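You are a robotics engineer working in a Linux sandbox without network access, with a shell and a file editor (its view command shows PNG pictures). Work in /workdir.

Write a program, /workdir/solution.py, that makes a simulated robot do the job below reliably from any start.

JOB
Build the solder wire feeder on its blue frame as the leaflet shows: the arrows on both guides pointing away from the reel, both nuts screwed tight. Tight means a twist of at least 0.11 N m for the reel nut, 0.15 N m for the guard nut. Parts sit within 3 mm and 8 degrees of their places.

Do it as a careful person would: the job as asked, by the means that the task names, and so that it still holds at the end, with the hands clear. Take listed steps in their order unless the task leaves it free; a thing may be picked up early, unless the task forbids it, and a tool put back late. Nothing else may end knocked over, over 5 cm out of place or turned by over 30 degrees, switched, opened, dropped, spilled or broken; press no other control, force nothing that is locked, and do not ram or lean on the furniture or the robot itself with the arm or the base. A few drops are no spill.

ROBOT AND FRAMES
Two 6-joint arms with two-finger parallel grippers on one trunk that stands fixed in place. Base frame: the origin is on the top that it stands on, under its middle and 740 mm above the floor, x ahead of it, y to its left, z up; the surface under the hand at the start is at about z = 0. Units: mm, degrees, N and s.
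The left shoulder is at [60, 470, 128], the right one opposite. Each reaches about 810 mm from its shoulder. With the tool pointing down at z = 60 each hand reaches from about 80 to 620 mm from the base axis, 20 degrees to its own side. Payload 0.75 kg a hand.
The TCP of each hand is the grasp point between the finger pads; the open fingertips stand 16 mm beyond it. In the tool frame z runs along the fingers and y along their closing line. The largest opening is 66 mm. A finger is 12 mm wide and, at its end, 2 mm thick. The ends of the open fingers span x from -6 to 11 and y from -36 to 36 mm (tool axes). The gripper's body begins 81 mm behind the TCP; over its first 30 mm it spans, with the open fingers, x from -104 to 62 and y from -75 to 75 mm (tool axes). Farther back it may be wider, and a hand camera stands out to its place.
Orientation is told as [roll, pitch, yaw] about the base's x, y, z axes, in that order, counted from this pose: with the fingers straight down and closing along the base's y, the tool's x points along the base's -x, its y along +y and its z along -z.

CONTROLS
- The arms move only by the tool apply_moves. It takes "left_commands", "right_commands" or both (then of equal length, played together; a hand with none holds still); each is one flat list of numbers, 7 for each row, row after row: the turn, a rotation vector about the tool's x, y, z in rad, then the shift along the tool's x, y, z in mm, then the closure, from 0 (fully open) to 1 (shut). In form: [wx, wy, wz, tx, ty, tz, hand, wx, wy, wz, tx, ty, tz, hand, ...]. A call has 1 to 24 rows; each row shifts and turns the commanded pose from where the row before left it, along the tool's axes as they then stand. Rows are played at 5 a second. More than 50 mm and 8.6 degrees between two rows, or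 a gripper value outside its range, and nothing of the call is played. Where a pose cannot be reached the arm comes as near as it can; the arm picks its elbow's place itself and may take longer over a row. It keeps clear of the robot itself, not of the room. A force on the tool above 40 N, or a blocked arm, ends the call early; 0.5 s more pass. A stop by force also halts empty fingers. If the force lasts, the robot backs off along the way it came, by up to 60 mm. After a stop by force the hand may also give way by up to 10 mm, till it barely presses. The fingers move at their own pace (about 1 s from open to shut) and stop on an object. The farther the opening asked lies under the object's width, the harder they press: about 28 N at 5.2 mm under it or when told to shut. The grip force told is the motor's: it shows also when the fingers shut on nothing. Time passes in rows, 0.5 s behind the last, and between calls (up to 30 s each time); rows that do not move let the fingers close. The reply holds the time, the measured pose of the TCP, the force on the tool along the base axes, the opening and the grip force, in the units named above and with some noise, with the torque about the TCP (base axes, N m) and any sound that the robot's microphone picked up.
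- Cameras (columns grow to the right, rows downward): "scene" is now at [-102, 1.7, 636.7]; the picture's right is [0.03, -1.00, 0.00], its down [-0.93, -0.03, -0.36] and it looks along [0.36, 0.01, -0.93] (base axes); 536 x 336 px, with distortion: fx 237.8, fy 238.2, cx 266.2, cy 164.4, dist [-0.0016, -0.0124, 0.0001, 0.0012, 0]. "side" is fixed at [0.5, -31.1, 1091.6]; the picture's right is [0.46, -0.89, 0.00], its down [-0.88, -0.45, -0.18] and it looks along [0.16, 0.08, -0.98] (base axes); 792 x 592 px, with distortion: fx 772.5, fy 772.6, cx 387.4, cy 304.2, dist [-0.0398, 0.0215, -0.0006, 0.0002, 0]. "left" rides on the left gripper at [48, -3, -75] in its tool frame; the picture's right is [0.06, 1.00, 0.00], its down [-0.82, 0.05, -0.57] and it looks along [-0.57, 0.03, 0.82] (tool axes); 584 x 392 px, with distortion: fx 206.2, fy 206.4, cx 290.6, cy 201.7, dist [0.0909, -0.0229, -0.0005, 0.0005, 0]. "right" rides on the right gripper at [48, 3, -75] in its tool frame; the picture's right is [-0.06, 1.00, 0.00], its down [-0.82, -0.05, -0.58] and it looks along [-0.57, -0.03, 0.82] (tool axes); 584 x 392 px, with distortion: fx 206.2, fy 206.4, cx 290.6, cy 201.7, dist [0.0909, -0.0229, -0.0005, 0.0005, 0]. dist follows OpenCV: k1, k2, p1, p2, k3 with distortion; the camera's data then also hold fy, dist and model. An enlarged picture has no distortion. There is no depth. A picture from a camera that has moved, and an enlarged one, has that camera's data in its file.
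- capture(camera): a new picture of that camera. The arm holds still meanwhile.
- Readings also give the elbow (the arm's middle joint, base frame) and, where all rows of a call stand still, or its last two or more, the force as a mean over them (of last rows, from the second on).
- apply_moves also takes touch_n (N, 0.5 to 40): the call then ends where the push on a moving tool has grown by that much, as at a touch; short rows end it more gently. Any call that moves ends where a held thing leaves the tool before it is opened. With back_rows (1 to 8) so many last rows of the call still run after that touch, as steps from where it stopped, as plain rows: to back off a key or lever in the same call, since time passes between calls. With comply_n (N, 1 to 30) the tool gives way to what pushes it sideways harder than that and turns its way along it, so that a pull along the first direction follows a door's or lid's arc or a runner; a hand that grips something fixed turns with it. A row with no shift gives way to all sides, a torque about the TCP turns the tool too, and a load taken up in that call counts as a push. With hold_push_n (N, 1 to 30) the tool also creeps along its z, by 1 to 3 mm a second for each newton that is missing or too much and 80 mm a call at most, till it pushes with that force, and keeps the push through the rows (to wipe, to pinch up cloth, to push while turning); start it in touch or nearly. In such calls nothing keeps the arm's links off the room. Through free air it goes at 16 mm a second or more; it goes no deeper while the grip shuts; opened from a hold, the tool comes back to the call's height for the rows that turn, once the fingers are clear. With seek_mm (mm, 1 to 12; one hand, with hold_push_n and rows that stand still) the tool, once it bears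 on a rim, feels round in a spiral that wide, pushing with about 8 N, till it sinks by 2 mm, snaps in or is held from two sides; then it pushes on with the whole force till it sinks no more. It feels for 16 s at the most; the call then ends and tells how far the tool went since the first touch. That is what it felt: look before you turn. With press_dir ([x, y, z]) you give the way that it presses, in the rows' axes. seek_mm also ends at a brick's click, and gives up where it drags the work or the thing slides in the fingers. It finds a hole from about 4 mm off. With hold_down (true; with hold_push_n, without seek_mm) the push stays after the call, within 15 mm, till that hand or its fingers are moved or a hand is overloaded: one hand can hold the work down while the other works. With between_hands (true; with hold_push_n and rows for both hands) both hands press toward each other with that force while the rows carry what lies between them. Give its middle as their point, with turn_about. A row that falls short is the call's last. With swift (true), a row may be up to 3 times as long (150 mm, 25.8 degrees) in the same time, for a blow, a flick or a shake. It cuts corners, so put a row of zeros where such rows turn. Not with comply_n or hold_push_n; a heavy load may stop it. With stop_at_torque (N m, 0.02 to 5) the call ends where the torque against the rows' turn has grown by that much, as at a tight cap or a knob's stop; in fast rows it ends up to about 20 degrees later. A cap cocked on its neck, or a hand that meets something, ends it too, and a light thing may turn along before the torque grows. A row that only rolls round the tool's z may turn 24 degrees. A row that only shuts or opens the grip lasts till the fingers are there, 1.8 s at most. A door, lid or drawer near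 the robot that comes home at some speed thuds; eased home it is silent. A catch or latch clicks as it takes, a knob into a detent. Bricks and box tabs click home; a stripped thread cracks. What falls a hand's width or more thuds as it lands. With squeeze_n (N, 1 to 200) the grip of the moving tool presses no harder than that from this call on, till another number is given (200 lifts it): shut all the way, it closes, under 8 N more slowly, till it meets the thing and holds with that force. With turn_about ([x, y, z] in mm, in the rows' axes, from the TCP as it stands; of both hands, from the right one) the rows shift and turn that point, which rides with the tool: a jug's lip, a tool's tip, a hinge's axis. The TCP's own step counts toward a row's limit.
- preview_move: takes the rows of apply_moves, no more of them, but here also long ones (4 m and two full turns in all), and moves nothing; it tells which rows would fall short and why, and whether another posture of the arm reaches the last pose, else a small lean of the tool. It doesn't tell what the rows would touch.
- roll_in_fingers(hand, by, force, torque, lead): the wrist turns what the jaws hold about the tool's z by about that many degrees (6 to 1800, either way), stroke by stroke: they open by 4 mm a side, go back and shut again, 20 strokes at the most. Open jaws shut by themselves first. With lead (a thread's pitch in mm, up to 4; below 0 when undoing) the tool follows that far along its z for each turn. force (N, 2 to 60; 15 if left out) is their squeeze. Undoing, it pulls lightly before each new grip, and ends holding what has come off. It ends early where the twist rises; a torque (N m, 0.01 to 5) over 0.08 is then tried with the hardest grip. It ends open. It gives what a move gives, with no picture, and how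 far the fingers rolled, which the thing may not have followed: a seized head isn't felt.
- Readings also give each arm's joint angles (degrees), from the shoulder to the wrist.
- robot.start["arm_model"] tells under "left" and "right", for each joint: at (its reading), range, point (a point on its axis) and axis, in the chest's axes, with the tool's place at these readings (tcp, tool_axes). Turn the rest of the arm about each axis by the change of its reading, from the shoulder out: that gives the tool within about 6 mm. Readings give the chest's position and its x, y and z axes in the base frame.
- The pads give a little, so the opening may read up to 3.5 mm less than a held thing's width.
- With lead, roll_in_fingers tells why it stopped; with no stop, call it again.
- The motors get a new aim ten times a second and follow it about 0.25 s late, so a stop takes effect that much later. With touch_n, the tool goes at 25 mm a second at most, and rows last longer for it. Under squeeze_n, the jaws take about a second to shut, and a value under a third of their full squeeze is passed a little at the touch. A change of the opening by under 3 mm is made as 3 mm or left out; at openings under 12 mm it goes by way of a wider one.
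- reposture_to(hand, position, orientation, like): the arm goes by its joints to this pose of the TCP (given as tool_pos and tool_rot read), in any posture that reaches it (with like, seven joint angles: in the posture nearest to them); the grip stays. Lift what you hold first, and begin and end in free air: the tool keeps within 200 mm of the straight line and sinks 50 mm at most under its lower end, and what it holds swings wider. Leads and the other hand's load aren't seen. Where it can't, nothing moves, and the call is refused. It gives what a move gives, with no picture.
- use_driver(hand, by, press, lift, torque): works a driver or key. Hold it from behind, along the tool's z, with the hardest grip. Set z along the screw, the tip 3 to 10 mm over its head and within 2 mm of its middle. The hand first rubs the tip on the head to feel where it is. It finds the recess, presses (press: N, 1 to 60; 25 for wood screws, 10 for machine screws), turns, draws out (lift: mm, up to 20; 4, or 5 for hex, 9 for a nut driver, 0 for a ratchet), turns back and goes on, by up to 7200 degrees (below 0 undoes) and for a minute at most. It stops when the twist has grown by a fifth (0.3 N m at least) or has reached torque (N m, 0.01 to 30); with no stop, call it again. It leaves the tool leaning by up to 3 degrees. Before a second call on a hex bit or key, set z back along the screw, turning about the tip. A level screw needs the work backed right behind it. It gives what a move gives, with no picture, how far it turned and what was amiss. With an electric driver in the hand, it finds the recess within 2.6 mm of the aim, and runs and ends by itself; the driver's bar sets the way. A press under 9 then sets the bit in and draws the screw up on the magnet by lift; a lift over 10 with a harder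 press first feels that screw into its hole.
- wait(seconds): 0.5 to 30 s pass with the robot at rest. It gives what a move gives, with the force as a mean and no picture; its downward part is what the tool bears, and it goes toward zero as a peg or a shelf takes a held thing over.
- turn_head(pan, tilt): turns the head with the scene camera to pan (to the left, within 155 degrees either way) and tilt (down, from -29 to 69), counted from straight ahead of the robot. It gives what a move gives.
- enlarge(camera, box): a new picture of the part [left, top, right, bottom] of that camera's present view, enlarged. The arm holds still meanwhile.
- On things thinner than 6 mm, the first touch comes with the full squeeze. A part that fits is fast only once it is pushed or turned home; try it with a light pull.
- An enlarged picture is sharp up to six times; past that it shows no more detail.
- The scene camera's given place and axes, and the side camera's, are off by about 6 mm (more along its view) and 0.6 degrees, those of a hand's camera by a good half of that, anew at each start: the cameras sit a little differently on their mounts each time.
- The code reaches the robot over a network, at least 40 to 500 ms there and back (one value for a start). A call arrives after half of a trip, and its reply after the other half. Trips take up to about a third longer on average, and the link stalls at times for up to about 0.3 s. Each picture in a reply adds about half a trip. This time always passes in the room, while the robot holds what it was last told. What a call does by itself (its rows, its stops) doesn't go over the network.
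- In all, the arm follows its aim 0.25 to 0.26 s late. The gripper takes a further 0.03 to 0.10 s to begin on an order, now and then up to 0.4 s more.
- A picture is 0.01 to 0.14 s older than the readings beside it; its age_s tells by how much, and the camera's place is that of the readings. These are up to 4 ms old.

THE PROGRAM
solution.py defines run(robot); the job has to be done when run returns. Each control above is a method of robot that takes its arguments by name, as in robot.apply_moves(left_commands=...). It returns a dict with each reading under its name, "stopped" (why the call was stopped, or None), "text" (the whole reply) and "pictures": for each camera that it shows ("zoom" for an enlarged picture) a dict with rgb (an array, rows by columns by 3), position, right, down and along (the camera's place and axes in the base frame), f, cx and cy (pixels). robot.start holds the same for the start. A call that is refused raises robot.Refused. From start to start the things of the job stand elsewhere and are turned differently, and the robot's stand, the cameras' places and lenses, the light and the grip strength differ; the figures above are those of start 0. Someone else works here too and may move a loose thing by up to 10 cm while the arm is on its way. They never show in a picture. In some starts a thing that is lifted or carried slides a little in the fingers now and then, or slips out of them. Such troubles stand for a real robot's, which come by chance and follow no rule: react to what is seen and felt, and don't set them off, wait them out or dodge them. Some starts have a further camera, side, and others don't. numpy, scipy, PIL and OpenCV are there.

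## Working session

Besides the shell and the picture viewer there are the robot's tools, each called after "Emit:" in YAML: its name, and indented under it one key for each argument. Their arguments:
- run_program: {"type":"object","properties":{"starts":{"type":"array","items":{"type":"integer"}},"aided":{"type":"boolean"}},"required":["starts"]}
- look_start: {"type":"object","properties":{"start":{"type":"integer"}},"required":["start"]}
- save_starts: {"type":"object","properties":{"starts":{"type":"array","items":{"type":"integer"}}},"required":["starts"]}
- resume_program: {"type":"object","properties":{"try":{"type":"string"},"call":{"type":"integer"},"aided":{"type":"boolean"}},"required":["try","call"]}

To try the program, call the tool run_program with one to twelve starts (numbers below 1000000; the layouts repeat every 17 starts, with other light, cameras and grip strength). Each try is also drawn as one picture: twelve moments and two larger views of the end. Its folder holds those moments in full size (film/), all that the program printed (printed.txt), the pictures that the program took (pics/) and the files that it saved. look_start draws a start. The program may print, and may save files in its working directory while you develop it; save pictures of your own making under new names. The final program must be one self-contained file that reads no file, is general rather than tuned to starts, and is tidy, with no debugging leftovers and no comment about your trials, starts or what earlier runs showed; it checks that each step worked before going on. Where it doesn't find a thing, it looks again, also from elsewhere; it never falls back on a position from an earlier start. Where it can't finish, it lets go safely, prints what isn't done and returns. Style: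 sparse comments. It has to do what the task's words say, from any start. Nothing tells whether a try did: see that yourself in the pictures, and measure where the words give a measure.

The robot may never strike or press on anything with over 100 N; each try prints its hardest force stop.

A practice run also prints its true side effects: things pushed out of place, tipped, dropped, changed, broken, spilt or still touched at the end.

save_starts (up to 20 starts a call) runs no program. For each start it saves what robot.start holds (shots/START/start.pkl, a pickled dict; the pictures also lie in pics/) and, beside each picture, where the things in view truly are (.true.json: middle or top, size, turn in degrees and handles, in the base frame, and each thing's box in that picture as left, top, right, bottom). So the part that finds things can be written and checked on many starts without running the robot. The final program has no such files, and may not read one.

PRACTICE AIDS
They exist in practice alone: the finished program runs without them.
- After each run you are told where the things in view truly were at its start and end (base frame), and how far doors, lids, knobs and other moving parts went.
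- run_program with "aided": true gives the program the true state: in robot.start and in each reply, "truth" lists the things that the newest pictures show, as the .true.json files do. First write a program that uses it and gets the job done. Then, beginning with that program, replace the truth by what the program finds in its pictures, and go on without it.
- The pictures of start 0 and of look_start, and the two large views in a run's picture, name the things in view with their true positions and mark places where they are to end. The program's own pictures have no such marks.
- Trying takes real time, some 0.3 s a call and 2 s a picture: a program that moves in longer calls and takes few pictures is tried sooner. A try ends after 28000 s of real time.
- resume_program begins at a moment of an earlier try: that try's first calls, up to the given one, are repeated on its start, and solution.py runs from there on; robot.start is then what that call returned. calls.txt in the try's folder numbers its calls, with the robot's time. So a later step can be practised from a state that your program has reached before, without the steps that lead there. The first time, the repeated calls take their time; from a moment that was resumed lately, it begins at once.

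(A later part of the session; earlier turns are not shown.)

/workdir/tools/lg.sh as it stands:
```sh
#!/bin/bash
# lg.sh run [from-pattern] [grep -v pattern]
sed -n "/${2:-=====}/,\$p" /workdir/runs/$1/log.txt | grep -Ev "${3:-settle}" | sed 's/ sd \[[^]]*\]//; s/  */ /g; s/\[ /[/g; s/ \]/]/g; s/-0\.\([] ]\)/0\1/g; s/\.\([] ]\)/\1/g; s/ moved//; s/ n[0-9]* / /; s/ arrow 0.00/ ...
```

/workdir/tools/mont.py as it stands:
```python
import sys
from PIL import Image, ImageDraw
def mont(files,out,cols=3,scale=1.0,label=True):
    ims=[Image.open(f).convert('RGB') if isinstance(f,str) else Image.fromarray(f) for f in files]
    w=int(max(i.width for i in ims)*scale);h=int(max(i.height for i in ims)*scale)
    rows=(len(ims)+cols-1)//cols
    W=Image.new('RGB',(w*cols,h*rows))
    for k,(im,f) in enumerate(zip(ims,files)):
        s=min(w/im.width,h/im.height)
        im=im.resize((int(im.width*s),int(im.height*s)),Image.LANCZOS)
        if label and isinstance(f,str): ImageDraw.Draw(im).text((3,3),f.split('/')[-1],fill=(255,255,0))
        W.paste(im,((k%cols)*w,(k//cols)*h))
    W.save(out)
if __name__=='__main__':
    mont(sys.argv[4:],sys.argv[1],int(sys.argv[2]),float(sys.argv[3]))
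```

Emit:
run_program:
  starts: [63,64,65,66,67,68,69,70,71,72,73,74]

```text
start 63: the program ran to its end; ended at 1731 s after 1095 calls; force stops 0; side effects: none; picture: runs/030_start63/film.png
truly, at the start (base frame, mm): feeder frame middle [233.0, 133.0, 46.0], turned -92.0 degrees; cork brake disc middle [305.0, 318.0, 6.0], turned 70.0 degrees; wire reel middle [267.0, -52.0, 18.0], turned -93.0 degrees; pinch lever middle [84.0, 118.0, 13.0], turned 62.0 degrees; drive roller middle [133.0, -113.0, 8.0], turned 52.0 degrees; pinch roller middle [326.0, 199.0, 8.0], turned -3.0 degrees; inlet guide middle [347.0, -177.0, 14.0], turned -66.0 degrees; outlet guide middle [394.0, -100.0, 14.0], turned 117.0 degrees; roller guard middle [388.0, -258.0, 7.0], turned -104.0 degrees; reel nut middle [207.0, 422.0, 10.0], turned 173.0 degrees; guard nut middle [221.0, -224.0, 10.0], turned -21.0 degrees; leaflet middle [554.0, 87.0, 133.0], turned -85.0 degrees; terminal block middle [619.0, -298.0, 13.0], turned -95.0 degrees; terminal block middle [622.0, -371.0, 13.0], turned -85.0 degrees; terminal block middle [617.0, -439.0, 13.0], turned -91.0 degrees
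truly, at the end (base frame, mm): feeder frame middle [231.0, 134.0, 46.0], turned -92.0 degrees; cork brake disc middle [255.0, 199.0, 38.0], turned 71.0 degrees; wire reel middle [255.0, 199.0, 61.0], turned 42.0 degrees; pinch lever middle [261.0, 95.0, 45.0], turned -92.0 degrees; drive roller middle [219.0, 100.0, 50.0], turned -32.0 degrees; pinch roller middle [246.0, 100.0, 50.0], turned 117.0 degrees; inlet guide middle [233.0, 139.0, 46.0], turned -92.0 degrees; outlet guide middle [231.0, 55.0, 46.0], turned -92.0 degrees; roller guard middle [218.0, 96.0, 69.0], turned -92.0 degrees; reel nut middle [255.0, 199.0, 89.0], turned -111.0 degrees; guard nut middle [185.0, 101.0, 85.0], turned -87.0 degrees; corner bracket middle [568.0, 504.0, 22.0], turned -92.0 degrees
Trying again: the drive roller lies otherwise than was thought
Trying again: the drive roller slipped out of the fingers
Trying again: the guard nut slipped out of the fingers
Trying again: the wire reel slipped out of the fingers
The feeder is built.

start 64: the program ran to its end; ended at 1354 s after 954 calls; force stops 0; side effects: none; picture: runs/030_start64/film.png
truly, at the start (base frame, mm): feeder frame middle [200.0, 79.0, 46.0], turned -1.0 degrees; cork brake disc middle [194.0, 342.0, 6.0], turned 149.0 degrees; wire reel middle [288.0, 339.0, 18.0], turned -62.0 degrees; pinch lever middle [358.0, 499.0, 13.0], turned 138.0 degrees; drive roller middle [203.0, -195.0, 8.0], turned -44.0 degrees; pinch roller middle [189.0, -126.0, 8.0], turned 109.0 degrees; inlet guide middle [56.0, -299.0, 14.0], turned -133.0 degrees; outlet guide middle [55.0, -98.0, 14.0], turned 48.0 degrees; roller guard middle [287.0, -83.0, 7.0], turned -118.0 degrees; reel nut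 middle [241.0, 184.0, 10.0], turned -88.0 degrees; guard nut middle [197.0, -273.0, 10.0], turned 6.0 degrees; leaflet middle [508.0, 198.0, 133.0], turned -92.0 degrees; terminal block middle [569.0, -298.0, 13.0], turned -95.0 degrees; terminal block middle [572.0, -371.0, 13.0], turned -85.0 degrees; terminal block middle [567.0, -439.0, 13.0], turned -91.0 degrees
truly, at the end (base frame, mm): feeder frame middle [191.0, 100.0, 46.0], turned 12.0 degrees; cork brake disc middle [194.0, 342.0, 6.0], turned 149.0 degrees; wire reel middle [288.0, 339.0, 18.0], turned -62.0 degrees; pinch lever middle [221.0, 137.0, 45.0], turned 12.0 degrees; drive roller middle [226.0, 95.0, 50.0], turned 12.0 degrees; pinch roller middle [220.0, 121.0, 50.0], turned 149.0 degrees; inlet guide middle [185.0, 100.0, 46.0], turned 12.0 degrees; outlet guide middle [268.0, 118.0, 46.0], turned 12.0 degrees; roller guard middle [230.0, 96.0, 68.0], turned 13.0 degrees; reel nut middle [241.0, 184.0, 10.0], turned -88.0 degrees; guard nut middle [233.0, 63.0, 86.0], turned 94.0 degrees; corner bracket middle [518.0, 504.0, 22.0], turned -92.0 degrees; corner bracket middle [517.0, 558.0, 22.0], turned -89.0 degrees; corner bracket middle [517.0, 610.0, 22.0], turned -93.0 degrees; spare bracket bin middle [540.0, 560.0, 35.0], turned -88.0 degrees; corner bracket middle [563.0, 510.0, 22.0], turned -85.0 degrees
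Trying again: the drive roller slipped out of the fingers
Trying again: the guard nut slipped out of the fingers
Trying again: the guard nut is not where it was
Trying again: the guard nut is not where it was
Trying again: the guard nut is not where it was
Trying again: the guard nut is not where it was
Trying again: the guard nut is not where it was
Trying again: the fingers missed the guard nut
Trying again: the guard nut is not where it was
Stopped: the guard nut could not be fitted
Not done: guard nut, cork brake disc, wire reel, reel nut

start 65: the program ran to its end; ended at 1553 s after 1004 calls; force stops 0; side effects: none; picture: runs/030_start65/film.png
truly, at the start (base frame, mm): feeder frame middle [181.0, -33.0, 46.0], turned -171.0 degrees; cork brake disc middle [312.0, 277.0, 6.0], turned 151.0 degrees; wire reel middle [376.0, 65.0, 18.0], turned 56.0 degrees; pinch lever middle [59.0, 274.0, 13.0], turned -82.0 degrees; drive roller middle [246.0, -166.0, 8.0], turned -87.0 degrees; pinch roller middle [266.0, -282.0, 8.0], turned -89.0 degrees; inlet guide middle [296.0, 171.0, 14.0], turned -145.0 degrees; outlet guide middle [216.0, -242.0, 14.0], turned 113.0 degrees; roller guard middle [79.0, -310.0, 7.0], turned -137.0 degrees; reel nut middle [378.0, 200.0, 10.0], turned 169.0 degrees; guard nut middle [278.0, -382.0, 10.0], turned 109.0 degrees; corner bracket middle [567.0, 458.0, 22.0], turned -89.0 degrees; corner bracket middle [567.0, 510.0, 22.0], turned -93.0 degrees; corner bracket middle [568.0, 404.0, 22.0], turned -92.0 degrees; spare bracket bin middle [590.0, 460.0, 35.0], turned -88.0 degrees; corner bracket middle [610.0, 462.0, 22.0], turned -85.0 degrees
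truly, at the end (base frame, mm): feeder frame middle [183.0, -29.0, 46.0], turned -168.0 degrees; cork brake disc middle [252.0, -37.0, 38.0], turned -141.0 degrees; wire reel middle [252.0, -37.0, 61.0], turned 115.0 degrees; pinch lever middle [152.0, -66.0, 45.0], turned -169.0 degrees; drive roller middle [147.0, -25.0, 50.0], turned 131.0 degrees; pinch roller middle [153.0, -51.0, 50.0], turned -33.0 degrees; inlet guide middle [188.0, -30.0, 46.0], turned -169.0 degrees; outlet guide middle [105.0, -47.0, 46.0], turned -168.0 degrees; roller guard middle [143.0, -25.0, 69.0], turned -168.0 degrees; reel nut middle [252.0, -37.0, 89.0], turned -164.0 degrees; guard nut middle [140.0, 8.0, 85.0], turned 175.0 degrees; corner bracket middle [567.0, 458.0, 22.0], turned -89.0 degrees
Trying again: the pinch lever slipped out of the fingers
Trying again: the pinch roller slipped out of the fingers
Trying again: the drive roller slipped out of the fingers
Trying again: the cork brake disc slipped out of the fingers
The feeder is built.

start 66: the program ran to its end; ended at 963 s after 572 calls; force stops 0; side effects: none; picture: runs/030_start66/film.png
truly, at the start (base frame, mm): feeder frame middle [203.0, -74.0, 46.0], turned -175.0 degrees; cork brake disc middle [228.0, 262.0, 6.0], turned -124.0 degrees; wire reel middle [344.0, 62.0, 18.0], turned 45.0 degrees; pinch lever middle [83.0, 134.0, 13.0], turned 87.0 degrees; drive roller middle [203.0, 135.0, 8.0], turned 55.0 degrees; pinch roller middle [319.0, -333.0, 8.0], turned -165.0 degrees; inlet guide middle [180.0, -254.0, 14.0], turned 166.0 degrees; outlet guide middle [363.0, -193.0, 14.0], turned 179.0 degrees; roller guard middle [274.0, -415.0, 7.0], turned 74.0 degrees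; reel nut middle [134.0, 224.0, 10.0], turned 92.0 degrees; guard nut middle [265.0, -232.0, 10.0], turned 90.0 degrees; leaflet middle [528.0, -40.0, 133.0], turned -89.0 degrees; terminal block middle [569.0, -398.0, 13.0], turned -95.0 degrees; terminal block middle [572.0, -471.0, 13.0], turned -85.0 degrees; terminal block middle [567.0, -539.0, 13.0], turned -91.0 degrees
truly, at the end (base frame, mm): feeder frame middle [203.0, -74.0, 46.0], turned -175.0 degrees; cork brake disc middle [228.0, 262.0, 6.0], turned -124.0 degrees; wire reel middle [344.0, 62.0, 18.0], turned 45.0 degrees; pinch lever middle [168.0, -107.0, 45.0], turned -175.0 degrees; drive roller middle [168.0, -65.0, 50.0], turned 64.0 degrees; pinch roller middle [171.0, -91.0, 50.0], turned -135.0 degrees; inlet guide middle [208.0, -75.0, 46.0], turned -175.0 degrees; outlet guide middle [124.0, -82.0, 46.0], turned -175.0 degrees; roller guard middle [276.0, -219.0, 20.0], turned 118.0 degrees; reel nut middle [134.0, 224.0, 10.0], turned 92.0 degrees; guard nut middle [257.0, -241.0, 11.0], turned 74.0 degrees; corner bracket middle [517.0, 458.0, 22.0], turned -89.0 degrees; corner bracket middle [517.0, 510.0, 22.0], turned -93.0 degrees; corner bracket middle [518.0, 404.0, 22.0], turned -92.0 degrees; spare bracket bin middle [540.0, 460.0, 35.0], turned -88.0 degrees; corner bracket middle [560.0, 462.0, 22.0], turned -85.0 degrees
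Trying again: the pinch lever slipped out of the fingers
Trying again: the drive roller slipped out of the fingers
Trying again: the inlet guide slipped out of the fingers
Trying again: the roller guard slipped out of the fingers
Stopped: the roller guard is nowhere in sight
Not done: roller guard, guard nut, cork brake disc, wire reel, reel nut

start 67: the program ran to its end; ended at 1730 s after 1236 calls; force stops 0; side effects: none; picture: runs/030_start67/film.png
truly, at the start (base frame, mm): feeder frame middle [174.0, 138.0, 46.0], turned -159.0 degrees; cork brake disc middle [144.0, 2.0, 6.0], turned 144.0 degrees; wire reel middle [246.0, 354.0, 18.0], turned 72.0 degrees; pinch lever middle [300.0, 467.0, 13.0], turned -38.0 degrees; drive roller middle [302.0, 12.0, 8.0], turned 22.0 degrees; pinch roller middle [380.0, 173.0, 8.0], turned -14.0 degrees; inlet guide middle [207.0, -113.0, 14.0], turned -179.0 degrees; outlet guide middle [363.0, -43.0, 14.0], turned -143.0 degrees; roller guard middle [387.0, -169.0, 7.0], turned 170.0 degrees; reel nut middle [254.0, 270.0, 10.0], turned -112.0 degrees; guard nut middle [152.0, -218.0, 10.0], turned 85.0 degrees; leaflet middle [579.0, 28.0, 133.0], turned -92.0 degrees; terminal block middle [619.0, -298.0, 13.0], turned -95.0 degrees
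truly, at the end (base frame, mm): feeder frame middle [173.0, 139.0, 46.0], turned -159.0 degrees; cork brake disc middle [243.0, 142.0, 38.0], turned 125.0 degrees; wire reel middle [243.0, 142.0, 61.0], turned 123.0 degrees; pinch lever middle [149.0, 97.0, 45.0], turned -160.0 degrees; drive roller middle [138.0, 138.0, 50.0], turned -39.0 degrees; pinch roller middle [147.0, 113.0, 50.0], turned 7.0 degrees; inlet guide middle [179.0, 139.0, 46.0], turned -159.0 degrees; outlet guide middle [100.0, 109.0, 46.0], turned -159.0 degrees; roller guard middle [134.0, 137.0, 69.0], turned -159.0 degrees; reel nut middle [243.0, 142.0, 89.0], turned 12.0 degrees; guard nut middle [126.0, 169.0, 85.0], turned 118.0 degrees
Trying again: the pinch lever slipped out of the fingers
Trying again: the inlet guide slipped out of the fingers
Trying again: the outlet guide is not where it was
Trying again: the guard nut slipped out of the fingers
Trying again: the cork brake disc slipped out of the fingers
Trying again: the reel nut slipped out of the fingers
The feeder is built.

start 68: the program ran to its end; ended at 1402 s after 1139 calls; force stops 0; side effects: none; picture: runs/030_start68/film.png
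truly, at the start (base frame, mm): feeder frame middle [161.0, 27.0, 46.0], turned -93.0 degrees; cork brake disc middle [319.0, 338.0, 6.0], turned 90.0 degrees; wire reel middle [107.0, 189.0, 18.0], turned 138.0 degrees; pinch lever middle [212.0, 419.0, 13.0], turned 114.0 degrees; drive roller middle [306.0, 23.0, 8.0], turned -45.0 degrees; pinch roller middle [98.0, -141.0, 8.0], turned 74.0 degrees; inlet guide middle [8.0, 132.0, 14.0], turned 153.0 degrees; outlet guide middle [219.0, -160.0, 14.0], turned -83.0 degrees; roller guard middle [307.0, -246.0, 7.0], turned -171.0 degrees; reel nut middle [187.0, 242.0, 10.0], turned 171.0 degrees; guard nut middle [42.0, -161.0, 10.0], turned -105.0 degrees; leaflet middle [473.0, 64.0, 133.0], turned -89.0 degrees; terminal block middle [519.0, -298.0, 13.0], turned -95.0 degrees; terminal block middle [522.0, -371.0, 13.0], turned -85.0 degrees; terminal block middle [517.0, -439.0, 13.0], turned -91.0 degrees
truly, at the end (base frame, mm): feeder frame middle [157.0, 32.0, 46.0], turned -96.0 degrees; cork brake disc middle [185.0, 95.0, 38.0], turned 163.0 degrees; wire reel middle [185.0, 95.0, 61.0], turned -87.0 degrees; pinch lever middle [184.0, -9.0, 45.0], turned -95.0 degrees; drive roller middle [142.0, -1.0, 50.0], turned 84.0 degrees; pinch roller middle [169.0, -4.0, 50.0], turned 24.0 degrees; inlet guide middle [160.0, 36.0, 46.0], turned -96.0 degrees; outlet guide middle [151.0, -47.0, 46.0], turned -96.0 degrees; roller guard middle [142.0, -5.0, 69.0], turned -96.0 degrees; reel nut middle [185.0, 95.0, 89.0], turned -135.0 degrees; guard nut middle [109.0, 2.0, 85.0], turned -146.0 degrees; corner bracket middle [468.0, 504.0, 22.0], turned -92.0 degrees; corner bracket middle [467.0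, 558.0, 22.0], turned -89.0 degrees; spare bracket bin middle [490.0, 560.0, 35.0], turned -88.0 degrees; corner bracket middle [467.0, 610.0, 22.0], turned -93.0 degrees; corner bracket middle [513.0, 510.0, 22.0], turned -85.0 degrees
Trying again: the drive roller slipped out of the fingers
Trying again: the right arm does not get to its place
Trying again: the roller guard slipped out of the fingers
Trying again: the guard nut slipped out of the fingers
Trying again: the cork brake disc slipped out of the fingers
Trying again: the wire reel slipped out of the fingers
The feeder is built.

start 69: the program ran to its end; ended at 1313 s after 1074 calls; force stops 0; side effects: none; picture: runs/030_start69/film.png
truly, at the start (base frame, mm): feeder frame middle [251.0, 66.0, 46.0], turned -7.0 degrees; cork brake disc middle [178.0, 256.0, 6.0], turned 2.0 degrees; wire reel middle [95.0, 289.0, 18.0], turned -152.0 degrees; pinch lever middle [304.0, 341.0, 13.0], turned -168.0 degrees; drive roller middle [292.0, 209.0, 8.0], turned -40.0 degrees; pinch roller middle [303.0, -337.0, 8.0], turned 40.0 degrees; inlet guide middle [206.0, -168.0, 14.0], turned -127.0 degrees; outlet guide middle [88.0, -63.0, 14.0], turned 166.0 degrees; roller guard middle [385.0, -95.0, 7.0], turned -33.0 degrees; reel nut middle [208.0, 429.0, 10.0], turned -85.0 degrees; guard nut middle [319.0, -256.0, 10.0], turned 140.0 degrees; leaflet middle [562.0, 85.0, 133.0], turned -88.0 degrees
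truly, at the end (base frame, mm): feeder frame middle [252.0, 67.0, 46.0], turned -8.0 degrees; cork brake disc middle [190.0, 98.0, 38.0], turned -11.0 degrees; wire reel middle [189.0, 99.0, 61.0], turned -178.0 degrees; pinch lever middle [293.0, 92.0, 45.0], turned -9.0 degrees; drive roller middle [284.0, 51.0, 50.0], turned -9.0 degrees; pinch roller middle [287.0, 77.0, 50.0], turned 62.0 degrees; inlet guide middle [247.0, 70.0, 46.0], turned -8.0 degrees; outlet guide middle [330.0, 58.0, 46.0], turned -8.0 degrees; roller guard middle [288.0, 50.0, 69.0], turned -8.0 degrees; reel nut middle [189.0, 98.0, 89.0], turned 87.0 degrees; guard nut middle [279.0, 18.0, 85.0], turned 38.0 degrees
Trying again: the left arm does not get to its place
Trying again: the drive roller slipped out of the fingers
Trying again: the roller guard slipped out of the fingers
Trying again: the cork brake disc slipped out of the fingers
Trying again: the wire reel slipped out of the fingers
The feeder is built.

start 70: the program ran to its end; ended at 1326 s after 996 calls; force stops 0; side effects: none; picture: runs/030_start70/film.png
truly, at the start (base frame, mm): feeder frame middle [246.0, 39.0, 46.0], turned 3.0 degrees; cork brake disc middle [211.0, 292.0, 6.0], turned -97.0 degrees; wire reel middle [162.0, 162.0, 18.0], turned -127.0 degrees; pinch lever middle [202.0, 444.0, 13.0], turned 118.0 degrees; drive roller middle [219.0, -186.0, 8.0], turned -143.0 degrees; pinch roller middle [125.0, -58.0, 8.0], turned 104.0 degrees; inlet guide middle [69.0, -257.0, 14.0], turned -42.0 degrees; outlet guide middle [296.0, 276.0, 14.0], turned -27.0 degrees; roller guard middle [325.0, -99.0, 7.0], turned -66.0 degrees; reel nut middle [358.0, 252.0, 10.0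], turned 75.0 degrees; guard nut middle [40.0, -196.0, 10.0], turned 24.0 degrees; leaflet middle [505.0, 64.0, 133.0], turned -89.0 degrees; terminal block middle [569.0, -298.0, 13.0], turned -95.0 degrees; terminal block middle [572.0, -371.0, 13.0], turned -85.0 degrees; terminal block middle [567.0, -439.0, 13.0], turned -91.0 degrees
truly, at the end (base frame, mm): feeder frame middle [246.0, 39.0, 46.0], turned 3.0 degrees; wire reel middle [179.0, 58.0, 61.0], turned 161.0 degrees; pinch lever middle [282.0, 71.0, 45.0], turned 3.0 degrees; drive roller middle [281.0, 29.0, 50.0], turned -117.0 degrees; pinch roller middle [279.0, 55.0, 50.0], turned 105.0 degrees; inlet guide middle [241.0, 40.0, 46.0], turned 3.0 degrees; roller guard middle [284.0, 29.0, 69.0], turned 3.0 degrees; reel nut middle [179.0, 57.0, 89.0], turned -87.0 degrees; guard nut middle [282.0, -5.0, 85.0], turned 15.0 degrees; corner bracket middle [518.0, 504.0, 22.0], turned -92.0 degrees; corner bracket middle [517.0, 558.0, 22.0], turned -89.0 degrees; corner bracket middle [517.0, 610.0, 22.0], turned -93.0 degrees; spare bracket bin middle [540.0, 560.0, 35.0], turned -88.0 degrees
Trying again: the pinch roller slipped out of the fingers
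Trying again: the inlet guide slipped out of the fingers
Trying again: the guard nut slipped out of the fingers
The feeder is built.

start 71: the program ran to its end; ended at 1838 s after 1157 calls; force stops 0; side effects: none; picture: runs/030_start71/film.png
truly, at the start (base frame, mm): feeder frame middle [310.0, -77.0, 46.0], turned -149.0 degrees; cork brake disc middle [201.0, 192.0, 6.0], turned 56.0 degrees; wire reel middle [290.0, 222.0, 18.0], turned 39.0 degrees; pinch lever middle [397.0, 289.0, 13.0], turned -126.0 degrees; drive roller middle [133.0, -342.0, 8.0], turned -80.0 degrees; pinch roller middle [381.0, -221.0, 8.0], turned 172.0 degrees; inlet guide middle [302.0, -343.0, 14.0], turned -89.0 degrees; outlet guide middle [114.0, -239.0, 14.0], turned 56.0 degrees; roller guard middle [422.0, -360.0, 7.0], turned 173.0 degrees; reel nut middle [88.0, 335.0, 10.0], turned 153.0 degrees; guard nut middle [246.0, -226.0, 10.0], turned -122.0 degrees; corner bracket middle [567.0, 458.0, 22.0], turned -89.0 degrees; corner bracket middle [567.0, 510.0, 22.0], turned -93.0 degrees; corner bracket middle [568.0, 405.0, 22.0], turned -92.0 degrees; spare bracket bin middle [590.0, 460.0, 35.0], turned -88.0 degrees; corner bracket middle [610.0, 462.0, 22.0], turned -85.0 degrees
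truly, at the end (base frame, mm): feeder frame middle [309.0, -81.0, 46.0], turned -151.0 degrees; cork brake disc middle [377.0, -68.0, 38.0], turned -68.0 degrees; wire reel middle [377.0, -67.0, 61.0], turned -23.0 degrees; pinch lever middle [291.0, -126.0, 45.0], turned -151.0 degrees; drive roller middle [274.0, -87.0, 50.0], turned -30.0 degrees; pinch roller middle [287.0, -111.0, 50.0], turned 37.0 degrees; inlet guide middle [315.0, -80.0, 46.0], turned -151.0 degrees; outlet guide middle [241.0, -121.0, 46.0], turned -151.0 degrees; roller guard middle [270.0, -89.0, 69.0], turned -151.0 degrees; reel nut middle [377.0, -67.0, 89.0], turned 59.0 degrees; guard nut middle [257.0, -58.0, 85.0], turned 164.0 degrees
Trying again: the pinch roller slipped out of the fingers
Trying again: the guard nut slipped out of the fingers
Trying again: the cork brake disc slipped out of the fingers
Trying again: the reel nut slipped out of the fingers
The feeder is built.

start 72: the program ran to its end; ended at 1017 s after 894 calls; force stops 0; side effects: none; picture: runs/030_start72/film.png
truly, at the start (base frame, mm): feeder frame middle [223.0, 63.0, 46.0], turned -88.0 degrees; cork brake disc middle [292.0, 290.0, 6.0], turned -116.0 degrees; wire reel middle [201.0, 221.0, 18.0], turned -24.0 degrees; pinch lever middle [373.0, 376.0, 13.0], turned 170.0 degrees; drive roller middle [356.0, -43.0, 8.0], turned -6.0 degrees; pinch roller middle [194.0, -189.0, 8.0], turned 84.0 degrees; inlet guide middle [269.0, 202.0, 14.0], turned -170.0 degrees; outlet guide middle [228.0, -116.0, 14.0], turned -12.0 degrees; roller guard middle [309.0, -196.0, 7.0], turned -80.0 degrees; reel nut middle [410.0, 177.0, 10.0], turned 13.0 degrees; guard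 nut middle [329.0, 24.0, 10.0], turned 139.0 degrees; leaflet middle [557.0, 106.0, 133.0], turned -94.0 degrees; terminal block middle [619.0, -298.0, 13.0], turned -95.0 degrees; corner bracket middle [568.0, 504.0, 22.0], turned -92.0 degrees; terminal block middle [622.0, -371.0, 13.0], turned -85.0 degrees; corner bracket middle [613.0, 510.0, 22.0], turned -85.0 degrees
truly, at the end (base frame, mm): feeder frame middle [221.0, 64.0, 46.0], turned -89.0 degrees; cork brake disc middle [242.0, 130.0, 38.0], turned -55.0 degrees; wire reel middle [241.0, 130.0, 61.0], turned 112.0 degrees; pinch lever middle [252.0, 27.0, 45.0], turned -89.0 degrees; drive roller middle [210.0, 30.0, 50.0], turned 31.0 degrees; pinch roller middle [237.0, 31.0, 50.0], turned 40.0 degrees; inlet guide middle [223.0, 69.0, 46.0], turned -89.0 degrees; outlet guide middle [224.0, -15.0, 46.0], turned -89.0 degrees; roller guard middle [209.0, 26.0, 69.0], turned -89.0 degrees; reel nut middle [242.0, 130.0, 89.0], turned -120.0 degrees; guard nut middle [176.0, 29.0, 85.0], turned 139.0 degrees
Trying again: the drive roller slipped out of the fingers
Trying again: the roller guard slipped out of the fingers
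Trying again: the roller guard slipped out of the fingers
Trying again: the guard nut slipped out of the fingers
The feeder is built.

start 73: the program ran to its end; ended at 1583 s after 1264 calls; force stops 0; side effects: none; picture: runs/030_start73/film.png
truly, at the start (base frame, mm): feeder frame middle [181.0, 89.0, 46.0], turned 57.0 degrees; cork brake disc middle [365.0, 52.0, 6.0], turned -67.0 degrees; wire reel middle [326.0, 262.0, 18.0], turned 31.0 degrees; pinch lever middle [128.0, 334.0, 13.0], turned 172.0 degrees; drive roller middle [285.0, -227.0, 8.0], turned 145.0 degrees; pinch roller middle [313.0, -76.0, 8.0], turned -6.0 degrees; inlet guide middle [325.0, 160.0, 14.0], turned -65.0 degrees; outlet guide middle [422.0, -241.0, 14.0], turned 12.0 degrees; roller guard middle [181.0, -194.0, 7.0], turned 118.0 degrees; reel nut middle [307.0, 409.0, 10.0], turned 88.0 degrees; guard nut middle [397.0, -103.0, 10.0], turned 36.0 degrees; leaflet middle [563.0, 29.0, 133.0], turned -93.0 degrees; terminal block middle [619.0, -298.0, 13.0], turned -95.0 degrees; terminal block middle [622.0, -371.0, 13.0], turned -85.0 degrees
truly, at the end (base frame, mm): feeder frame middle [181.0, 89.0, 46.0], turned 58.0 degrees; cork brake disc middle [127.0, 45.0, 38.0], turned -168.0 degrees; wire reel middle [128.0, 45.0, 61.0], turned -62.0 degrees; pinch lever middle [176.0, 138.0, 45.0], turned 58.0 degrees; drive roller middle [209.0, 112.0, 50.0], turned -123.0 degrees; pinch roller middle [187.0, 126.0, 50.0], turned 64.0 degrees; inlet guide middle [177.0, 86.0, 46.0], turned 58.0 degrees; outlet guide middle [222.0, 157.0, 46.0], turned 58.0 degrees; roller guard middle [212.0, 115.0, 69.0], turned 57.0 degrees; reel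 nut middle [127.0, 45.0, 89.0], turned -4.0 degrees; guard nut middle [238.0, 94.0, 85.0], turned 41.0 degrees
Trying again: the pinch lever slipped out of the fingers
Trying again: the pinch roller slipped out of the fingers
Trying again: the drive roller is not where it was
Trying again: the drive roller slipped out of the fingers
Trying again: the roller guard slipped out of the fingers
Trying again: the roller guard is not where it was
Trying again: the cork brake disc slipped out of the fingers
The feeder is built.

start 74: the program ran to its end; ended at 1851 s after 1119 calls; force stops 0; side effects: none; picture: runs/030_start74/film.png
truly, at the start (base frame, mm): feeder frame middle [240.0, 59.0, 46.0], turned 90.0 degrees; cork brake disc middle [235.0, 348.0, 6.0], turned -158.0 degrees; wire reel middle [209.0, 253.0, 18.0], turned 100.0 degrees; pinch lever middle [377.0, 394.0, 13.0], turned 57.0 degrees; drive roller middle [51.0, -223.0, 8.0], turned -89.0 degrees; pinch roller middle [299.0, -227.0, 8.0], turned 170.0 degrees; inlet guide middle [352.0, 121.0, 14.0], turned 109.0 degrees; outlet guide middle [215.0, -155.0, 14.0], turned 175.0 degrees; roller guard middle [421.0, -268.0, 7.0], turned -119.0 degrees; reel nut middle [141.0, 60.0, 10.0], turned -21.0 degrees; guard nut middle [346.0, -157.0, 10.0], turned 161.0 degrees; leaflet middle [575.0, 78.0, 133.0], turned -88.0 degrees; terminal block middle [619.0, -348.0, 13.0], turned -95.0 degrees
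truly, at the end (base frame, mm): feeder frame middle [238.0, 59.0, 46.0], turned 89.0 degrees; cork brake disc middle [215.0, -7.0, 38.0], turned 169.0 degrees; wire reel middle [215.0, -7.0, 61.0], turned 57.0 degrees; pinch lever middle [209.0, 98.0, 45.0], turned 88.0 degrees; drive roller middle [250.0, 93.0, 50.0], turned -151.0 degrees; pinch roller middle [224.0, 93.0, 50.0], turned 148.0 degrees; inlet guide middle [236.0, 54.0, 46.0], turned 89.0 degrees; outlet guide middle [238.0, 139.0, 46.0], turned 89.0 degrees; roller guard middle [251.0, 97.0, 69.0], turned 89.0 degrees; reel nut middle [215.0, -6.0, 89.0], turned -18.0 degrees; guard nut middle [284.0, 92.0, 85.0], turned -166.0 degrees
Trying again: the pinch lever slipped out of the fingers
Trying again: the pinch roller slipped out of the fingers
Trying again: the roller guard slipped out of the fingers
Trying again: the wire reel slipped out of the fingers
Trying again: the reel nut slipped out of the fingers
The feeder is built.
```

```bash
cd /workdir; W=170 tools/lg.sh 030_start64 "===== guard nut" "settle|parked|sink" | head -100
```

```text
[481 666] ===== guard nut
[495 676] unseen []
[497 676] plan right w25.4 lean 0>0 tilt 0>0 cost 11.2 q6 [24, 116] 
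[499 687] spot [array([2., 0., -3])]
[501 689] refine 0.65 [-0.8 0.7 1.9 0 0.1 0] z -1.2
[503 691] refine 0.61 [-0.2 0.3 -0.1 0 0.1 0] z -1.3
[504 693] centre 0 [0 0.2 -4.3 0 -0.2 -0.2] F [-1.4 1.5 2.3] z 27.1
[505 694] centre 1 [-0.4 -0.2 0.2 0.1 0.3 -0.1] F [0.1 0.6 2.5] z 22.5
[506 695] gripped gap 24.8 of 25.4, [0.6 1.4 4.5]
[508 696] held 0.65 [-0.9 0 -0.4 0.2 0 0] gap 24.8
[510 700] held 0.71 [-0.1 0 0 0.1 0.1 0] gap 24.8
[511 700] frame 0.59/0.56 [0.8 0.3 -0.4 -0.4 -0.3 0]
[513 704] INJECT drop guard nut [233 35 109] frame [35 -45 77]
[515 707] LOST [233 37 135] 0.0
[517 709] TROUBLE the guard nut slipped out of the fingers
[530 716] unseen ['guard nut']
[539 741] study [264 65 46] 0.76 at [261 64 69] tilt 3
[541 741] plan left w25.4 lean 3>0 tilt 3>0 cost 21.5 q6 [64, 24] 
[544 753] refine 0.61 [-0.5 0.4 0.3 0.2 0.7 0] z 58.1
[546 755] refine 0.58 [-0.3 0.2 0.2 1.1 0.8 0] z 58.3
[547 757] centre 0 [-0.3 0.7 -3.7 0 0.2 0.3] F [-2.9 5.5 -0.8] z 85.9
[548 758] centre 1 [-1.5 -0.4 -1.4 0.1 0 -0.2] F [0.5 -0.9 2.1] z 83.6
[549 759] centre 2 [-1.5 0.3 -0.2 0.1 -0.1 -0.1] F [2.7 -5.2 0.5] z 82.4
[550 760] centre 3 [-1.1 0.2 -0.1 0 -0.1 -0.2] F [2.2 -4 -0.6] z 82.3
[552 762] gripped gap 24.1 of 25.4, [2 -3.6 0.8]
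[554 764] held 0.55 [-1.2 0.2 1.6 0.3 -1.1 0] gap 24.1
[556 767] held 0.54 [-0.1 0 0.2 0.1 -0.3 0] gap 24.1
[557 767] frame 0.65/0.62 [0.4 -4.7 0.9 -0.2 0.2 0.3]
[559 770] held 0.54 [0 0 0 0.1 0 0] gap 24.1
[560 770] frame 0.66/0.62 [0.2 0 0.7 -0.4 0.1 0]
[562 772] held 0.54 [0 0 0.1 0 -0.1 0] gap 24.1
[563 772] frame 0.67/0.62 [-0.3 0.2 0.3 0 0 -0.1]
[567 778] in [0.1 0.3 5.4 -0.1 -0.3 -0.1] F [0 0.5 1.9]
[568 778] held 0.54 [0.1 0 -0.1 0 0.2 0] gap 24.1
[570 780] down [0.5 0.5 -2.3 0.1 -0.3 0] F [2.2 -2.5 1.6]
[571 780] held 0.55 [0 0 0 0 0.1 0] gap 24.1
[572 780] frame 0.63/0.50 [0.2 0.3 -0.3 0 0 0]
[572 780] seat [0.4 0.1 -1.9 0.1 -0.2 0]
[574 780] sweep [-154 156] -24
[575 783] pressed [232.1 31.2 97.6] F [1.2 -0.6 2.6] bias [-0.05 -1.14 -0.54 0.09 0 -0.17]
[576 787] stroke -24 155 [233.8 30 95.1] Tz 0.03 F [1.7 -3.3 0.5] gap 24.1
[578 789] centre 0 [0.1 0.2 0.2 0 0 0.2] F [0.2 -1.2 0.7] z 94.9
[580 793] refine 0.44 [-0.4 -0.4 -0.3 0.1 0 0] z 69.7
[580 793] nut [-0.8 0.6 -7 2 -0.9 84.2]
[580 793] centre 0 [1.1 -1 -1.3 0.8 1.4 0] F [-0.4 -2.3 1] z 95.0
[581 795] centre 1 [-0.5 -0.4 -0.2 0.2 0.2 -0.8] F [-2.5 6.3 -1.6] z 93.9
[582 796] gripped gap 24.8 of 25.4, [-1.2 3.2 0.5]
[583 797] pressed [233.3 29.7 93.8] F [-0.1 -0.3 6.7] bias [-0.05 -1 -0.74 0.13 0.21 -0.17]
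[584 805] stroke -155 155 [233.9 30.1 92.5] Tz 0.07 F [0.4 -1.1 5] gap 24.1
[586 808] centre 0 [0.2 0.2 0 0 0.1 0.2] F [1.2 -2.3 1.5] z 92.5
[588 811] refine 0.47 [0.9 0.9 1 -0.1 0.1 0] z 69.4
[588 811] nut [-0.3 0.8 -7.3 1.6 -0.5 84]
[588 811] centre 0 [2.3 1.4 0.3 0.1 0.1 0] F [-0.3 2.4 0.2] z 93.1
[589 813] centre 1 [1.5 1.2 1 0 0 0.2] F [1.9 -7 0.7] z 92.3
[590 814] centre 2 [0.4 0.3 0.6 0.1 0 0.3] F [0.9 -6.8 0.9] z 92.8
[591 816] gripped gap 24.8 of 25.4, [2.7 -4.8 0.2]
[592 817] pressed [233.1 31.3 92.7] F [0.6 0.6 5.4] bias [-0.27 -1.16 -0.69 0.2 0.34 -0.06]
[593 825] stroke -153 155 [233.1 31.6 92] Tz 0.08 F [-0.8 0.1 4.6] gap 24.5
[595 828] centre 0 [0.1 0.2 -0.1 -0.1 0 0] F [-0.5 0.4 -0.8] z 92.2
[597 831] refine 0.12 [0.3 1.3 2 0 0 0] z 70.6
[597 831] TROUBLE the guard nut is not where it was
[599 831] frame 0.51/0.42 [1.2 9.9 -0.5 0.4 -0.2 4.6]
[599 831] check guard nut 0.23 [-0.2 -0.9 -2.6 -6.9 1.4 0]
[602 838] frame 0.63/0.54 [0.3 -0.3 -0.7 -0.1 0.2 0]
[602 838] check guard nut 0.51 [-0.7 -0.8 -5.1 -0.8 1.2 0]
[604 838] plan left w25.4 lean 1>0 tilt 1>0 cost 17.0 q6 [72, 28] 
[607 843] refine 0.53 [-0.4 0.6 -0.4 0.1 0.1 0] z 70.2
[609 845] refine 0.51 [0.1 0.1 0 0.1 0 0] z 70.2
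[610 847] centre 0 [-0.7 0.6 -4.7 0.2 0.1 -0.1] F [0.2 -1 1.9] z 98.9
[611 848] centre 1 [-0.3 0.5 0.5 0.2 -0.1 -0.2] F [1.1 -0.8 1.7] z 93.6
[612 849] gripped gap 24.8 of 25.4, [-0.1 0.6 1.3]
[614 849] sweep [-112 -42] -72
[616 849] sweep [-152 158] -72
[617 851] pressed [237.9 42.6 92.5] F [-0.1 -0.7 11.3] bias [-0.1 -0.93 -0.65 0.06 0.05 0.05]
[618 854] STOP stopped in row 4 (left hand): the torque grew by the amount asked; the commanded pose is now the measured one [-1.1 -1.1 2.1 -0.7 -0.4 171.3]
[618 854] stroke -72 -31 [237.7 43 91.9] Tz -0.05 F [1.1 -2.7 1.8] gap 24.5
[620 856] centre 0 [0 0.2 -1.7 0 0.1 -0.3] F [0.1 0.3 -2.2] z 93.7
[622 858] refine 0.46 [-0.3 -0.7 0.9 -0.1 0 0] z 69.4
[622 858] nut [-1.1 0.2 -5.8 0.4 0.9 79.8]
[622 858] centre 0 [1 -0.5 -1.5 0 0.5 0] F [0.5 -2.6 -1.6] z 94.9
[623 860] centre 1 [-0.4 0.3 -2 -0.2 0.1 -0.7] F [-0.9 1.8 -1.4] z 95.4
[624 861] centre 2 [-0.6 -0.1 -2.2 0 0 -0.3] F [-1.9 3.8 -0.9] z 95.6
[625 862] centre 3 [0.1 -0.7 -2.3 0.1 0.2 -0.3] F [0.1 2.1 0.6] z 95.7
[627 864] gripped gap 24.5 of 25.4, [-0.7 3.2 0.5]
[628 865] pressed [238.6 41.1 95.8] F [-0.1 1.3 4] bias [0.06 -0.37 -0.4 -0.09 -0.31 -0.43]
[629 871] tighten 0.07 -152 -104 Tz 0.11 F [-1.2 4.4 4.9] gap 24.1
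[631 873] centre 0 [-0.2 -0.1 -0.3 0.1 -0.1 0.2] F [-0.4 4.4 -1.7] z 95.6
[633 875] refine 0.46 [0.7 0.8 0.5 0 0 0] z 69.4
[633 875] nut [-1.2 0 -5.8 0.1 0.6 79.1]
[633 875] centre 0 [2.6 -0.1 -2.6 0 0.8 0] F [-0.4 -0.4 -1.1] z 96.0
[634 876] centre 1 [2 -1.1 -2.7 0.3 0.6 -0.2] F [0.4 -2 1.6] z 96.1
[635 878] centre 2 [0.3 -0.9 -2.2 0.3 0.1 0] F [0.8 -0.4 1.8] z 95.6
[636 878] centre 3 [0.3 -0.6 -1.6 0.2 0.1 0] F [0.3 -0.2 1.7] z 95.0
[637 880] gripped gap 24.8 of 25.4, [0.3 0.3 1.3]
[638 881] pressed [237.9 42 93.8] F [0.7 -1.1 8] bias [0.09 -0.02 -0.04 0.1 -0.18 -0.6]
[639 886] stroke -152 158 [238.2 41.9 92.4] Tz 0.1 F [-0.7 1.1 7.3] gap 24.5
[641 889] centre 0 [0.4 0.2 0 -0.1 0.1 0.3] F [0.1 -1.6 0.7] z 92.4
[643 892] refine 0.45 [1.6 0.2 2.7 0 0.1 0] z 69.4
[643 892] nut [-0.9 0.9 -5.8 -0.2 1 78.7]
[643 892] centre 0 [3.8 2.4 0.8 0 0 0] F [0 0 1.1] z 92.7
```

```bash
cd /workdir; W=170 tools/lg.sh 030_start66 "===== roller guard" "settle|centre|parked|sink" | head -30; for r in 68 69; do echo; W=170 tools/lg.sh 030_start$r "=====" "parked" | grep -B12 -A3 "does not get"; done
```

```text
[456 716] ===== roller guard
[470 728] unseen []
[472 728] plan right w18 lean 0>0 tilt 0>0 cost 11.7 q6 [-66, -110] 
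[474 744] spot [array([1., 1., -1])]
[476 747] refine 0.75 [0.4 0 0.9 -0.2 0.4 0.2] z -0.5
[478 749] refine 0.72 [0.2 -0.1 0.3 -0.1 0 0] z -0.3
[481 753] gripped gap 17.5 of 18, [-0.8 -0.9 3.3]
[483 754] held 0.60 [-0.4 0.2 -0.8 0.3 -0.5 0.1] gap 17.5
[484 759] INJECT drop roller guard [295 -184 125] frame [-78 118 94]
[486 762] LOST [290 -179 147] 0.0
[488 764] TROUBLE the roller guard slipped out of the fingers
[501 771] unseen ['roller guard', 'guard nut']
[510 800] study [268 -214 10] 0.96 at [271 -224 18] tilt 19
[519 826] study [152 -630 10] 0.14 at [147 -674 0] tilt 180
[530 859] study [332 60 10] -0.54 at [345 73 -12] tilt 0
[543 892] study [306 -228 10] 0.94 at [272 -224 17] tilt 18
[558 928] study [282 -182 10] 0.93 at [271 -224 17] tilt 17

[258 332] study [227 5 9] 0.87 at [228 4 9] tilt 0
[262 346] plan right w26 lean 22>22 tilt 0>0 cost 33.3 q6 [-121, -59] to [350 -400]
[264 351] spot [array([2., 7., 1])]
[265 353] settle 1 [3 1.7 -1.5 0.1 -0.1 0] F [0.4 1.4 1.7] z 68.7
[266 353] refine 0.69 [-0.7 -0.7 0.5 0 0.1 6.7] z 1.7
[267 354] settle 1 [-0.9 -0.9 1.8 -0.2 -0.2 0.1] F [-4.8 -7.4 -0.5] z 41.6
[268 354] refine 0.69 [0.6 0.5 0.3 -0.1 0.1 1.2] z 2.0
[269 355] settle 1 [1.8 0.2 -0.7 0.3 0.1 0.2] F [1 1.5 1.6] z 28.1
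[269 355] centre 0 [1.8 0.2 -4.7 0.3 0.1 0.2] F [1 1.5 1.6] z 28.1
[270 356] centre 1 [0.4 0.2 0.5 0 0 -0.2] F [0.4 0.1 1.8] z 23.7
[271 357] gripped gap 24.6 of 26, [-0.2 -0.7 3.8]
[273 359] settle 1 [3.5 1.3 7.1 -0.7 -0.4 -0.2] F [-0.9 -0.6 -3.4] z 35.4
[273 359] TROUBLE the right arm does not get to its place
[274 360] settle 1 [-0.3 -0.8 0.7 0.1 0 0] F [4.6 8.3 -1.1] z 51.3
[275 360] held 0.75 [0.7 0 -1.2 0.1 0.2 0.1] gap 24.6
[276 361] settle 1 [-1.2 0.1 -5.7 0.5 0.4 0.4] F [0.4 1.2 0.5] z 34.6

[160 199] plan left w26 lean 0>0 tilt 0>0 cost 13.4 q6 [-7, -33] 
[162 216] spot [array([1., -2., -1])]
[163 217] settle 1 [0.9 4.2 0.5 -0.1 0.2 -0.4] F [1.2 -1.3 1.6] z 65.5
[164 218] settle 2 [0.2 2.8 2.5 0.1 0.1 0] F [1.4 -7.6 -0.4] z 63.5
[165 218] refine 0.80 [-0.3 -0.1 1.6 0 -0.1 0] z 0.6
[166 220] settle 1 [-0.6 1.1 -0.2 -0.2 -0.1 0.2] F [0 1.1 1.8] z 39.8
[167 220] refine 0.80 [0.1 0 0.4 -0.1 0 0] z 1.0
[168 221] settle 1 [-0.3 -0.4 -1.3 0.2 0.2 0] F [0.3 -1.9 1.5] z 27.3
[168 221] centre 0 [-0.3 -0.4 -5.3 0.2 0.2 0] F [0.3 -1.9 1.5] z 27.3
[169 222] centre 1 [-0.3 0.3 0 -0.1 -0.2 -0.1] F [0.3 -1.3 2.2] z 22.0
[170 223] gripped gap 24.5 of 26, [-0.1 0.6 3]
[171 224] settle 1 [2.5 -0.4 7.8 0.1 0.6 -0.1] F [0.3 0.1 -1.4] z 33.0
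[171 224] TROUBLE the left arm does not get to its place
[172 225] settle 1 [-0.3 0 -0.7 0 -0.1 0] F [1.4 -3 -1.6] z 51.7
[173 225] held 0.84 [-0.6 0.2 -0.8 -0.3 -0.2 0] gap 24.5
[174 226] settle 1 [-0.4 -1.2 -3.4 0 -0.5 0.1] F [0 -0.6 1.8] z 31.6
```

```bash
cd /workdir; W=170 tools/lg.sh 030_start64 "===== guard nut" "settle|parked|sink|centre" | tail -n +76 | head -70; cd runs; python3 ../tools/mont.py /tmp/m.jpg 3 1 030_start64/v560_frame.jpg 030_start64/v571_held.jpg 030_start64/v580_refine.jpg 030_start64/v597_refine.jpg 030_start64/v602_check.jpg 030_start64/v643_refine.jpg; ls 030_start64/v6[4-9]* 030_start64/v7* | tr '\n' ' ' | sed 's/030_start64.//g'
```

```text
[648 904] stroke -151 135 [236.1 45.2 91.6] Tz -0.11 F [0 -0.9 0.8] gap 25.2
[652 910] refine 0.53 [-0.5 -3.1 1 -0.1 0.2 0] z 69.5
[652 910] nut [-0.3 1.6 -5.7 0.3 1.7 79.6]
[656 915] gripped gap 24.5 of 25.4, [0.6 0 1.6]
[657 916] pressed [238.9 44.1 93.7] F [0.4 -0.8 8.1] bias [0.18 -0.06 0.03 0.26 0.2 -0.57]
[658 922] tighten 0.07 -151 -103 Tz 0.09 F [0.1 -0.3 8.6] gap 24.1
[662 926] refine 0.53 [0.4 0.1 0.8 -0.2 0.1 0] z 69.6
[662 926] nut [-0.4 1.4 -5.7 -0.1 1.7 80]
[663 928] gripped gap 24.8 of 25.4, [-0.8 0.1 0.3]
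[664 929] pressed [238.9 44.1 93.2] F [1 0.7 8.2] bias [0.18 -0.06 0.03 0.26 0.2 -0.57]
[665 936] STOP stopped in row 24 (left hand): the torque grew by the amount asked; the commanded pose is now the measured one [0.7 -0.4 -7.7 -0.2 0.4 -22.4]
[665 936] stroke -152 136 [235.9 45.9 91.9] Tz -0.05 F [-1.3 1.5 -0.2] gap 24.5
[669 942] refine 0.22 [1 -4.8 0.2 0 0 0] z 68.1
[669 942] TROUBLE the guard nut is not where it was
[671 942] frame 0.56/0.49 [0.7 4 0.8 0.1 -0.2 1.9]
[671 942] check guard nut 0.25 [-0.3 -0.5 0.4 -1.2 -0.9 0]
[674 949] frame 0.63/0.47 [0.5 -0.3 -0.5 0 0.2 0]
[674 949] check guard nut 0.50 [-0.1 -0.2 -3.9 -1.4 -3.9 0]
[676 949] plan left w25.4 lean 4>0 tilt 4>0 cost 16.2 q6 [77, 29] 
[679 953] refine 0.50 [-0.6 0.4 -0.3 0.2 0 0] z 71.5
[681 955] refine 0.50 [0 0.1 -0.7 0.2 0 0] z 70.8
[685 960] gripped gap 24.5 of 25.4, [0.3 -4.8 -1.1]
[687 960] sweep [-117 -47] -77
[689 960] sweep [-157 153] -77
[690 962] pressed [239.1 47.8 93.9] F [-0.6 2.1 5] bias [0.02 0 -0.13 0.32 0.17 -0.68]
[691 969] stroke -77 153 [241.1 46.3 92.9] Tz 0.11 F [0.2 -1.2 6.8] gap 24.1
[695 975] refine 0.15 [-5 -0.5 3.1 0 0 0] z 72.6
[695 975] TROUBLE the guard nut is not where it was
[697 975] frame 0.64/0.58 [-1 -10.5 0.4 0 -0.1 1.1]
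[697 975] check guard nut 0.52 [0.2 -0.3 -6.4 -2.6 -0.9 0]
[699 975] plan left w25.4 lean 3>0 tilt 3>0 cost 16.0 q6 [76, 31] 
[702 984] refine 0.51 [-0.2 0 1 -0.2 -0.1 0] z 70.2
[704 986] refine 0.49 [-0.2 -0.1 0.1 -0.2 -0.1 0] z 70.4
[707 990] gripped gap 24.8 of 25.4, [1 -1.8 5.7]
[709 990] sweep [-116 -6] -76
[710 992] pressed [241.3 37.9 93.7] F [-0.5 1.4 9] bias [0.1 -0.11 0.2 0.35 0.08 -0.84]
[711 995] stroke -76 -6 [241 36.9 93.1] Tz 0.1 F [0.2 2.6 6.5] gap 24.8
[715 1000] refine 0.52 [1.2 0.6 0.1 0 0 0] z 69.5
[715 1000] nut [0.1 -0.3 -6.4 -3.6 0 39.5]
[717 1002] gripped gap 24.8 of 25.4, [1.8 -5 0.1]
[718 1004] pressed [241.8 38.2 92.4] F [0 -1.2 9.3] bias [0.08 -0.31 0.39 0.35 -0.06 -0.64]
[719 1007] STOP stopped in row 8 (left hand): the torque grew by the amount asked; the commanded pose is now the measured one [-5.2 0.1 -8.6 0.5 -1.4 -44.1]
[719 1007] stroke -115 -50 [241.8 37.8 91.9] Tz -0.01 F [0.2 0.7 1] gap 24.5
[723 1012] refine 0.48 [0.5 1.3 0 0.3 -0.1 0] z 68.9
[723 1012] nut [0.6 -0.3 -7.1 -3.7 0.3 38.6]
[727 1017] gripped gap 24.5 of 25.4, [-2 3.7 -0.7]
[728 1018] pressed [244.6 40.9 92.9] F [1.1 -3.7 8.2] bias [-0.16 -0.29 0.07 0.09 0.27 -0.34]
[729 1025] tighten 0.07 -114 -66 Tz 0.1 F [3.4 -7 4.6] gap 24.5
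[733 1029] refine 0.50 [-3.2 3.7 -0.4 0.1 -0.1 0] z 69.1
[733 1029] nut [0.5 -0.8 -6.9 -4.3 0.3 40.4]
[737 1034] gripped gap 24.8 of 25.4, [-2.6 3.7 0.1]
[738 1035] pressed [241.4 37.8 94.3] F [-0.4 -1 6.6] bias [-0.15 0.01 -0.3 0.13 0.26 -0.44]
[739 1039] stroke -116 -6 [241.3 37.5 93.7] Tz 0.07 F [-0.5 -0.2 5.7] gap 24.8
[743 1043] refine 0.52 [0.9 1.5 0.4 0.2 -0.1 0] z 69.1
[743 1043] nut [0.1 -0.9 -6.9 -4.4 0.5 39.5]
[745 1046] gripped gap 24.8 of 25.4, [2.9 -2.6 1.8]
[746 1047] pressed [241.5 38.5 93.2] F [-0.3 0.8 6.1] bias [-0.15 0.01 -0.25 0.07 0.24 -0.57]
[747 1051] stroke -115 -6 [240.9 38.6 92.5] Tz 0.13 F [-2.6 0.8 4.2] gap 24.5
[751 1055] refine 0.49 [0.4 -0.2 0.5 0.4 -0.1 0] z 68.9
[751 1055] nut [0.2 -0.8 -7.1 -4.2 0.8 39.7]
[752 1057] gripped gap 24.8 of 25.4, [-0.2 0.6 -0.6]
[753 1059] pressed [241.3 38.5 92.9] F [0.2 -0.7 4.3] bias [-0.15 0.01 -0.25 0.07 0.24 -0.57]
[754 1062] stroke -116 -7 [241.2 37.8 92.8] Tz 0.1 F [0.4 -1.4 7.7] gap 24.8
[758 1066] refine 0.49 [1.1 1.3 -0.3 0.2 -0.1 0] z 68.7
[758 1066] nut [0.2 -0.6 -7.3 -4.5 0.7 40.2]
[760 1069] gripped gap 25.2 of 25.4, [2.6 -2.7 0.1]
[761 1070] pressed [241.4 38.9 92.7] F [0.6 -0.2 7.5] bias [-0.11 0.01 -0.23 -0.19 0.08 -0.63]
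[762 1074] STOP stopped in row 9 (left hand): the torque grew by the amount asked; the commanded pose is now the measured one [-0.2 -0.2 -8.4 0.3 -0.6 -25.8]
[762 1074] stroke -116 -31 [239.6 40.2 92.4] Tz -0.06 F [-0.5 1 -0.2] gap 24.1
[766 1078] refine 0.49 [0.8 -2.1 0.5 0.4 -0.1 0] z 68.9
v643_refine.jpg v652_refine.jpg v662_refine.jpg v669_refine.jpg v671_check.jpg v671_frame.jpg v674_check.jpg v674_frame.jpg v679_refine.jpg v681_refine.jpg v695_refine.jpg v697_check.jpg v697_frame.jpg v702_refine.jpg v704_refine.jpg v715_refine.jpg v723_refine.jpg v733_refine.jpg v743_refine.jpg v751_refine.jpg v758_refine.jpg v766_refine.jpg v776_refine.jpg v783_refine.jpg v790_refine.jpg v792_check.jpg v792_frame.jpg v795_check.jpg v795_frame.jpg 
```

View /tmp/m.jpg

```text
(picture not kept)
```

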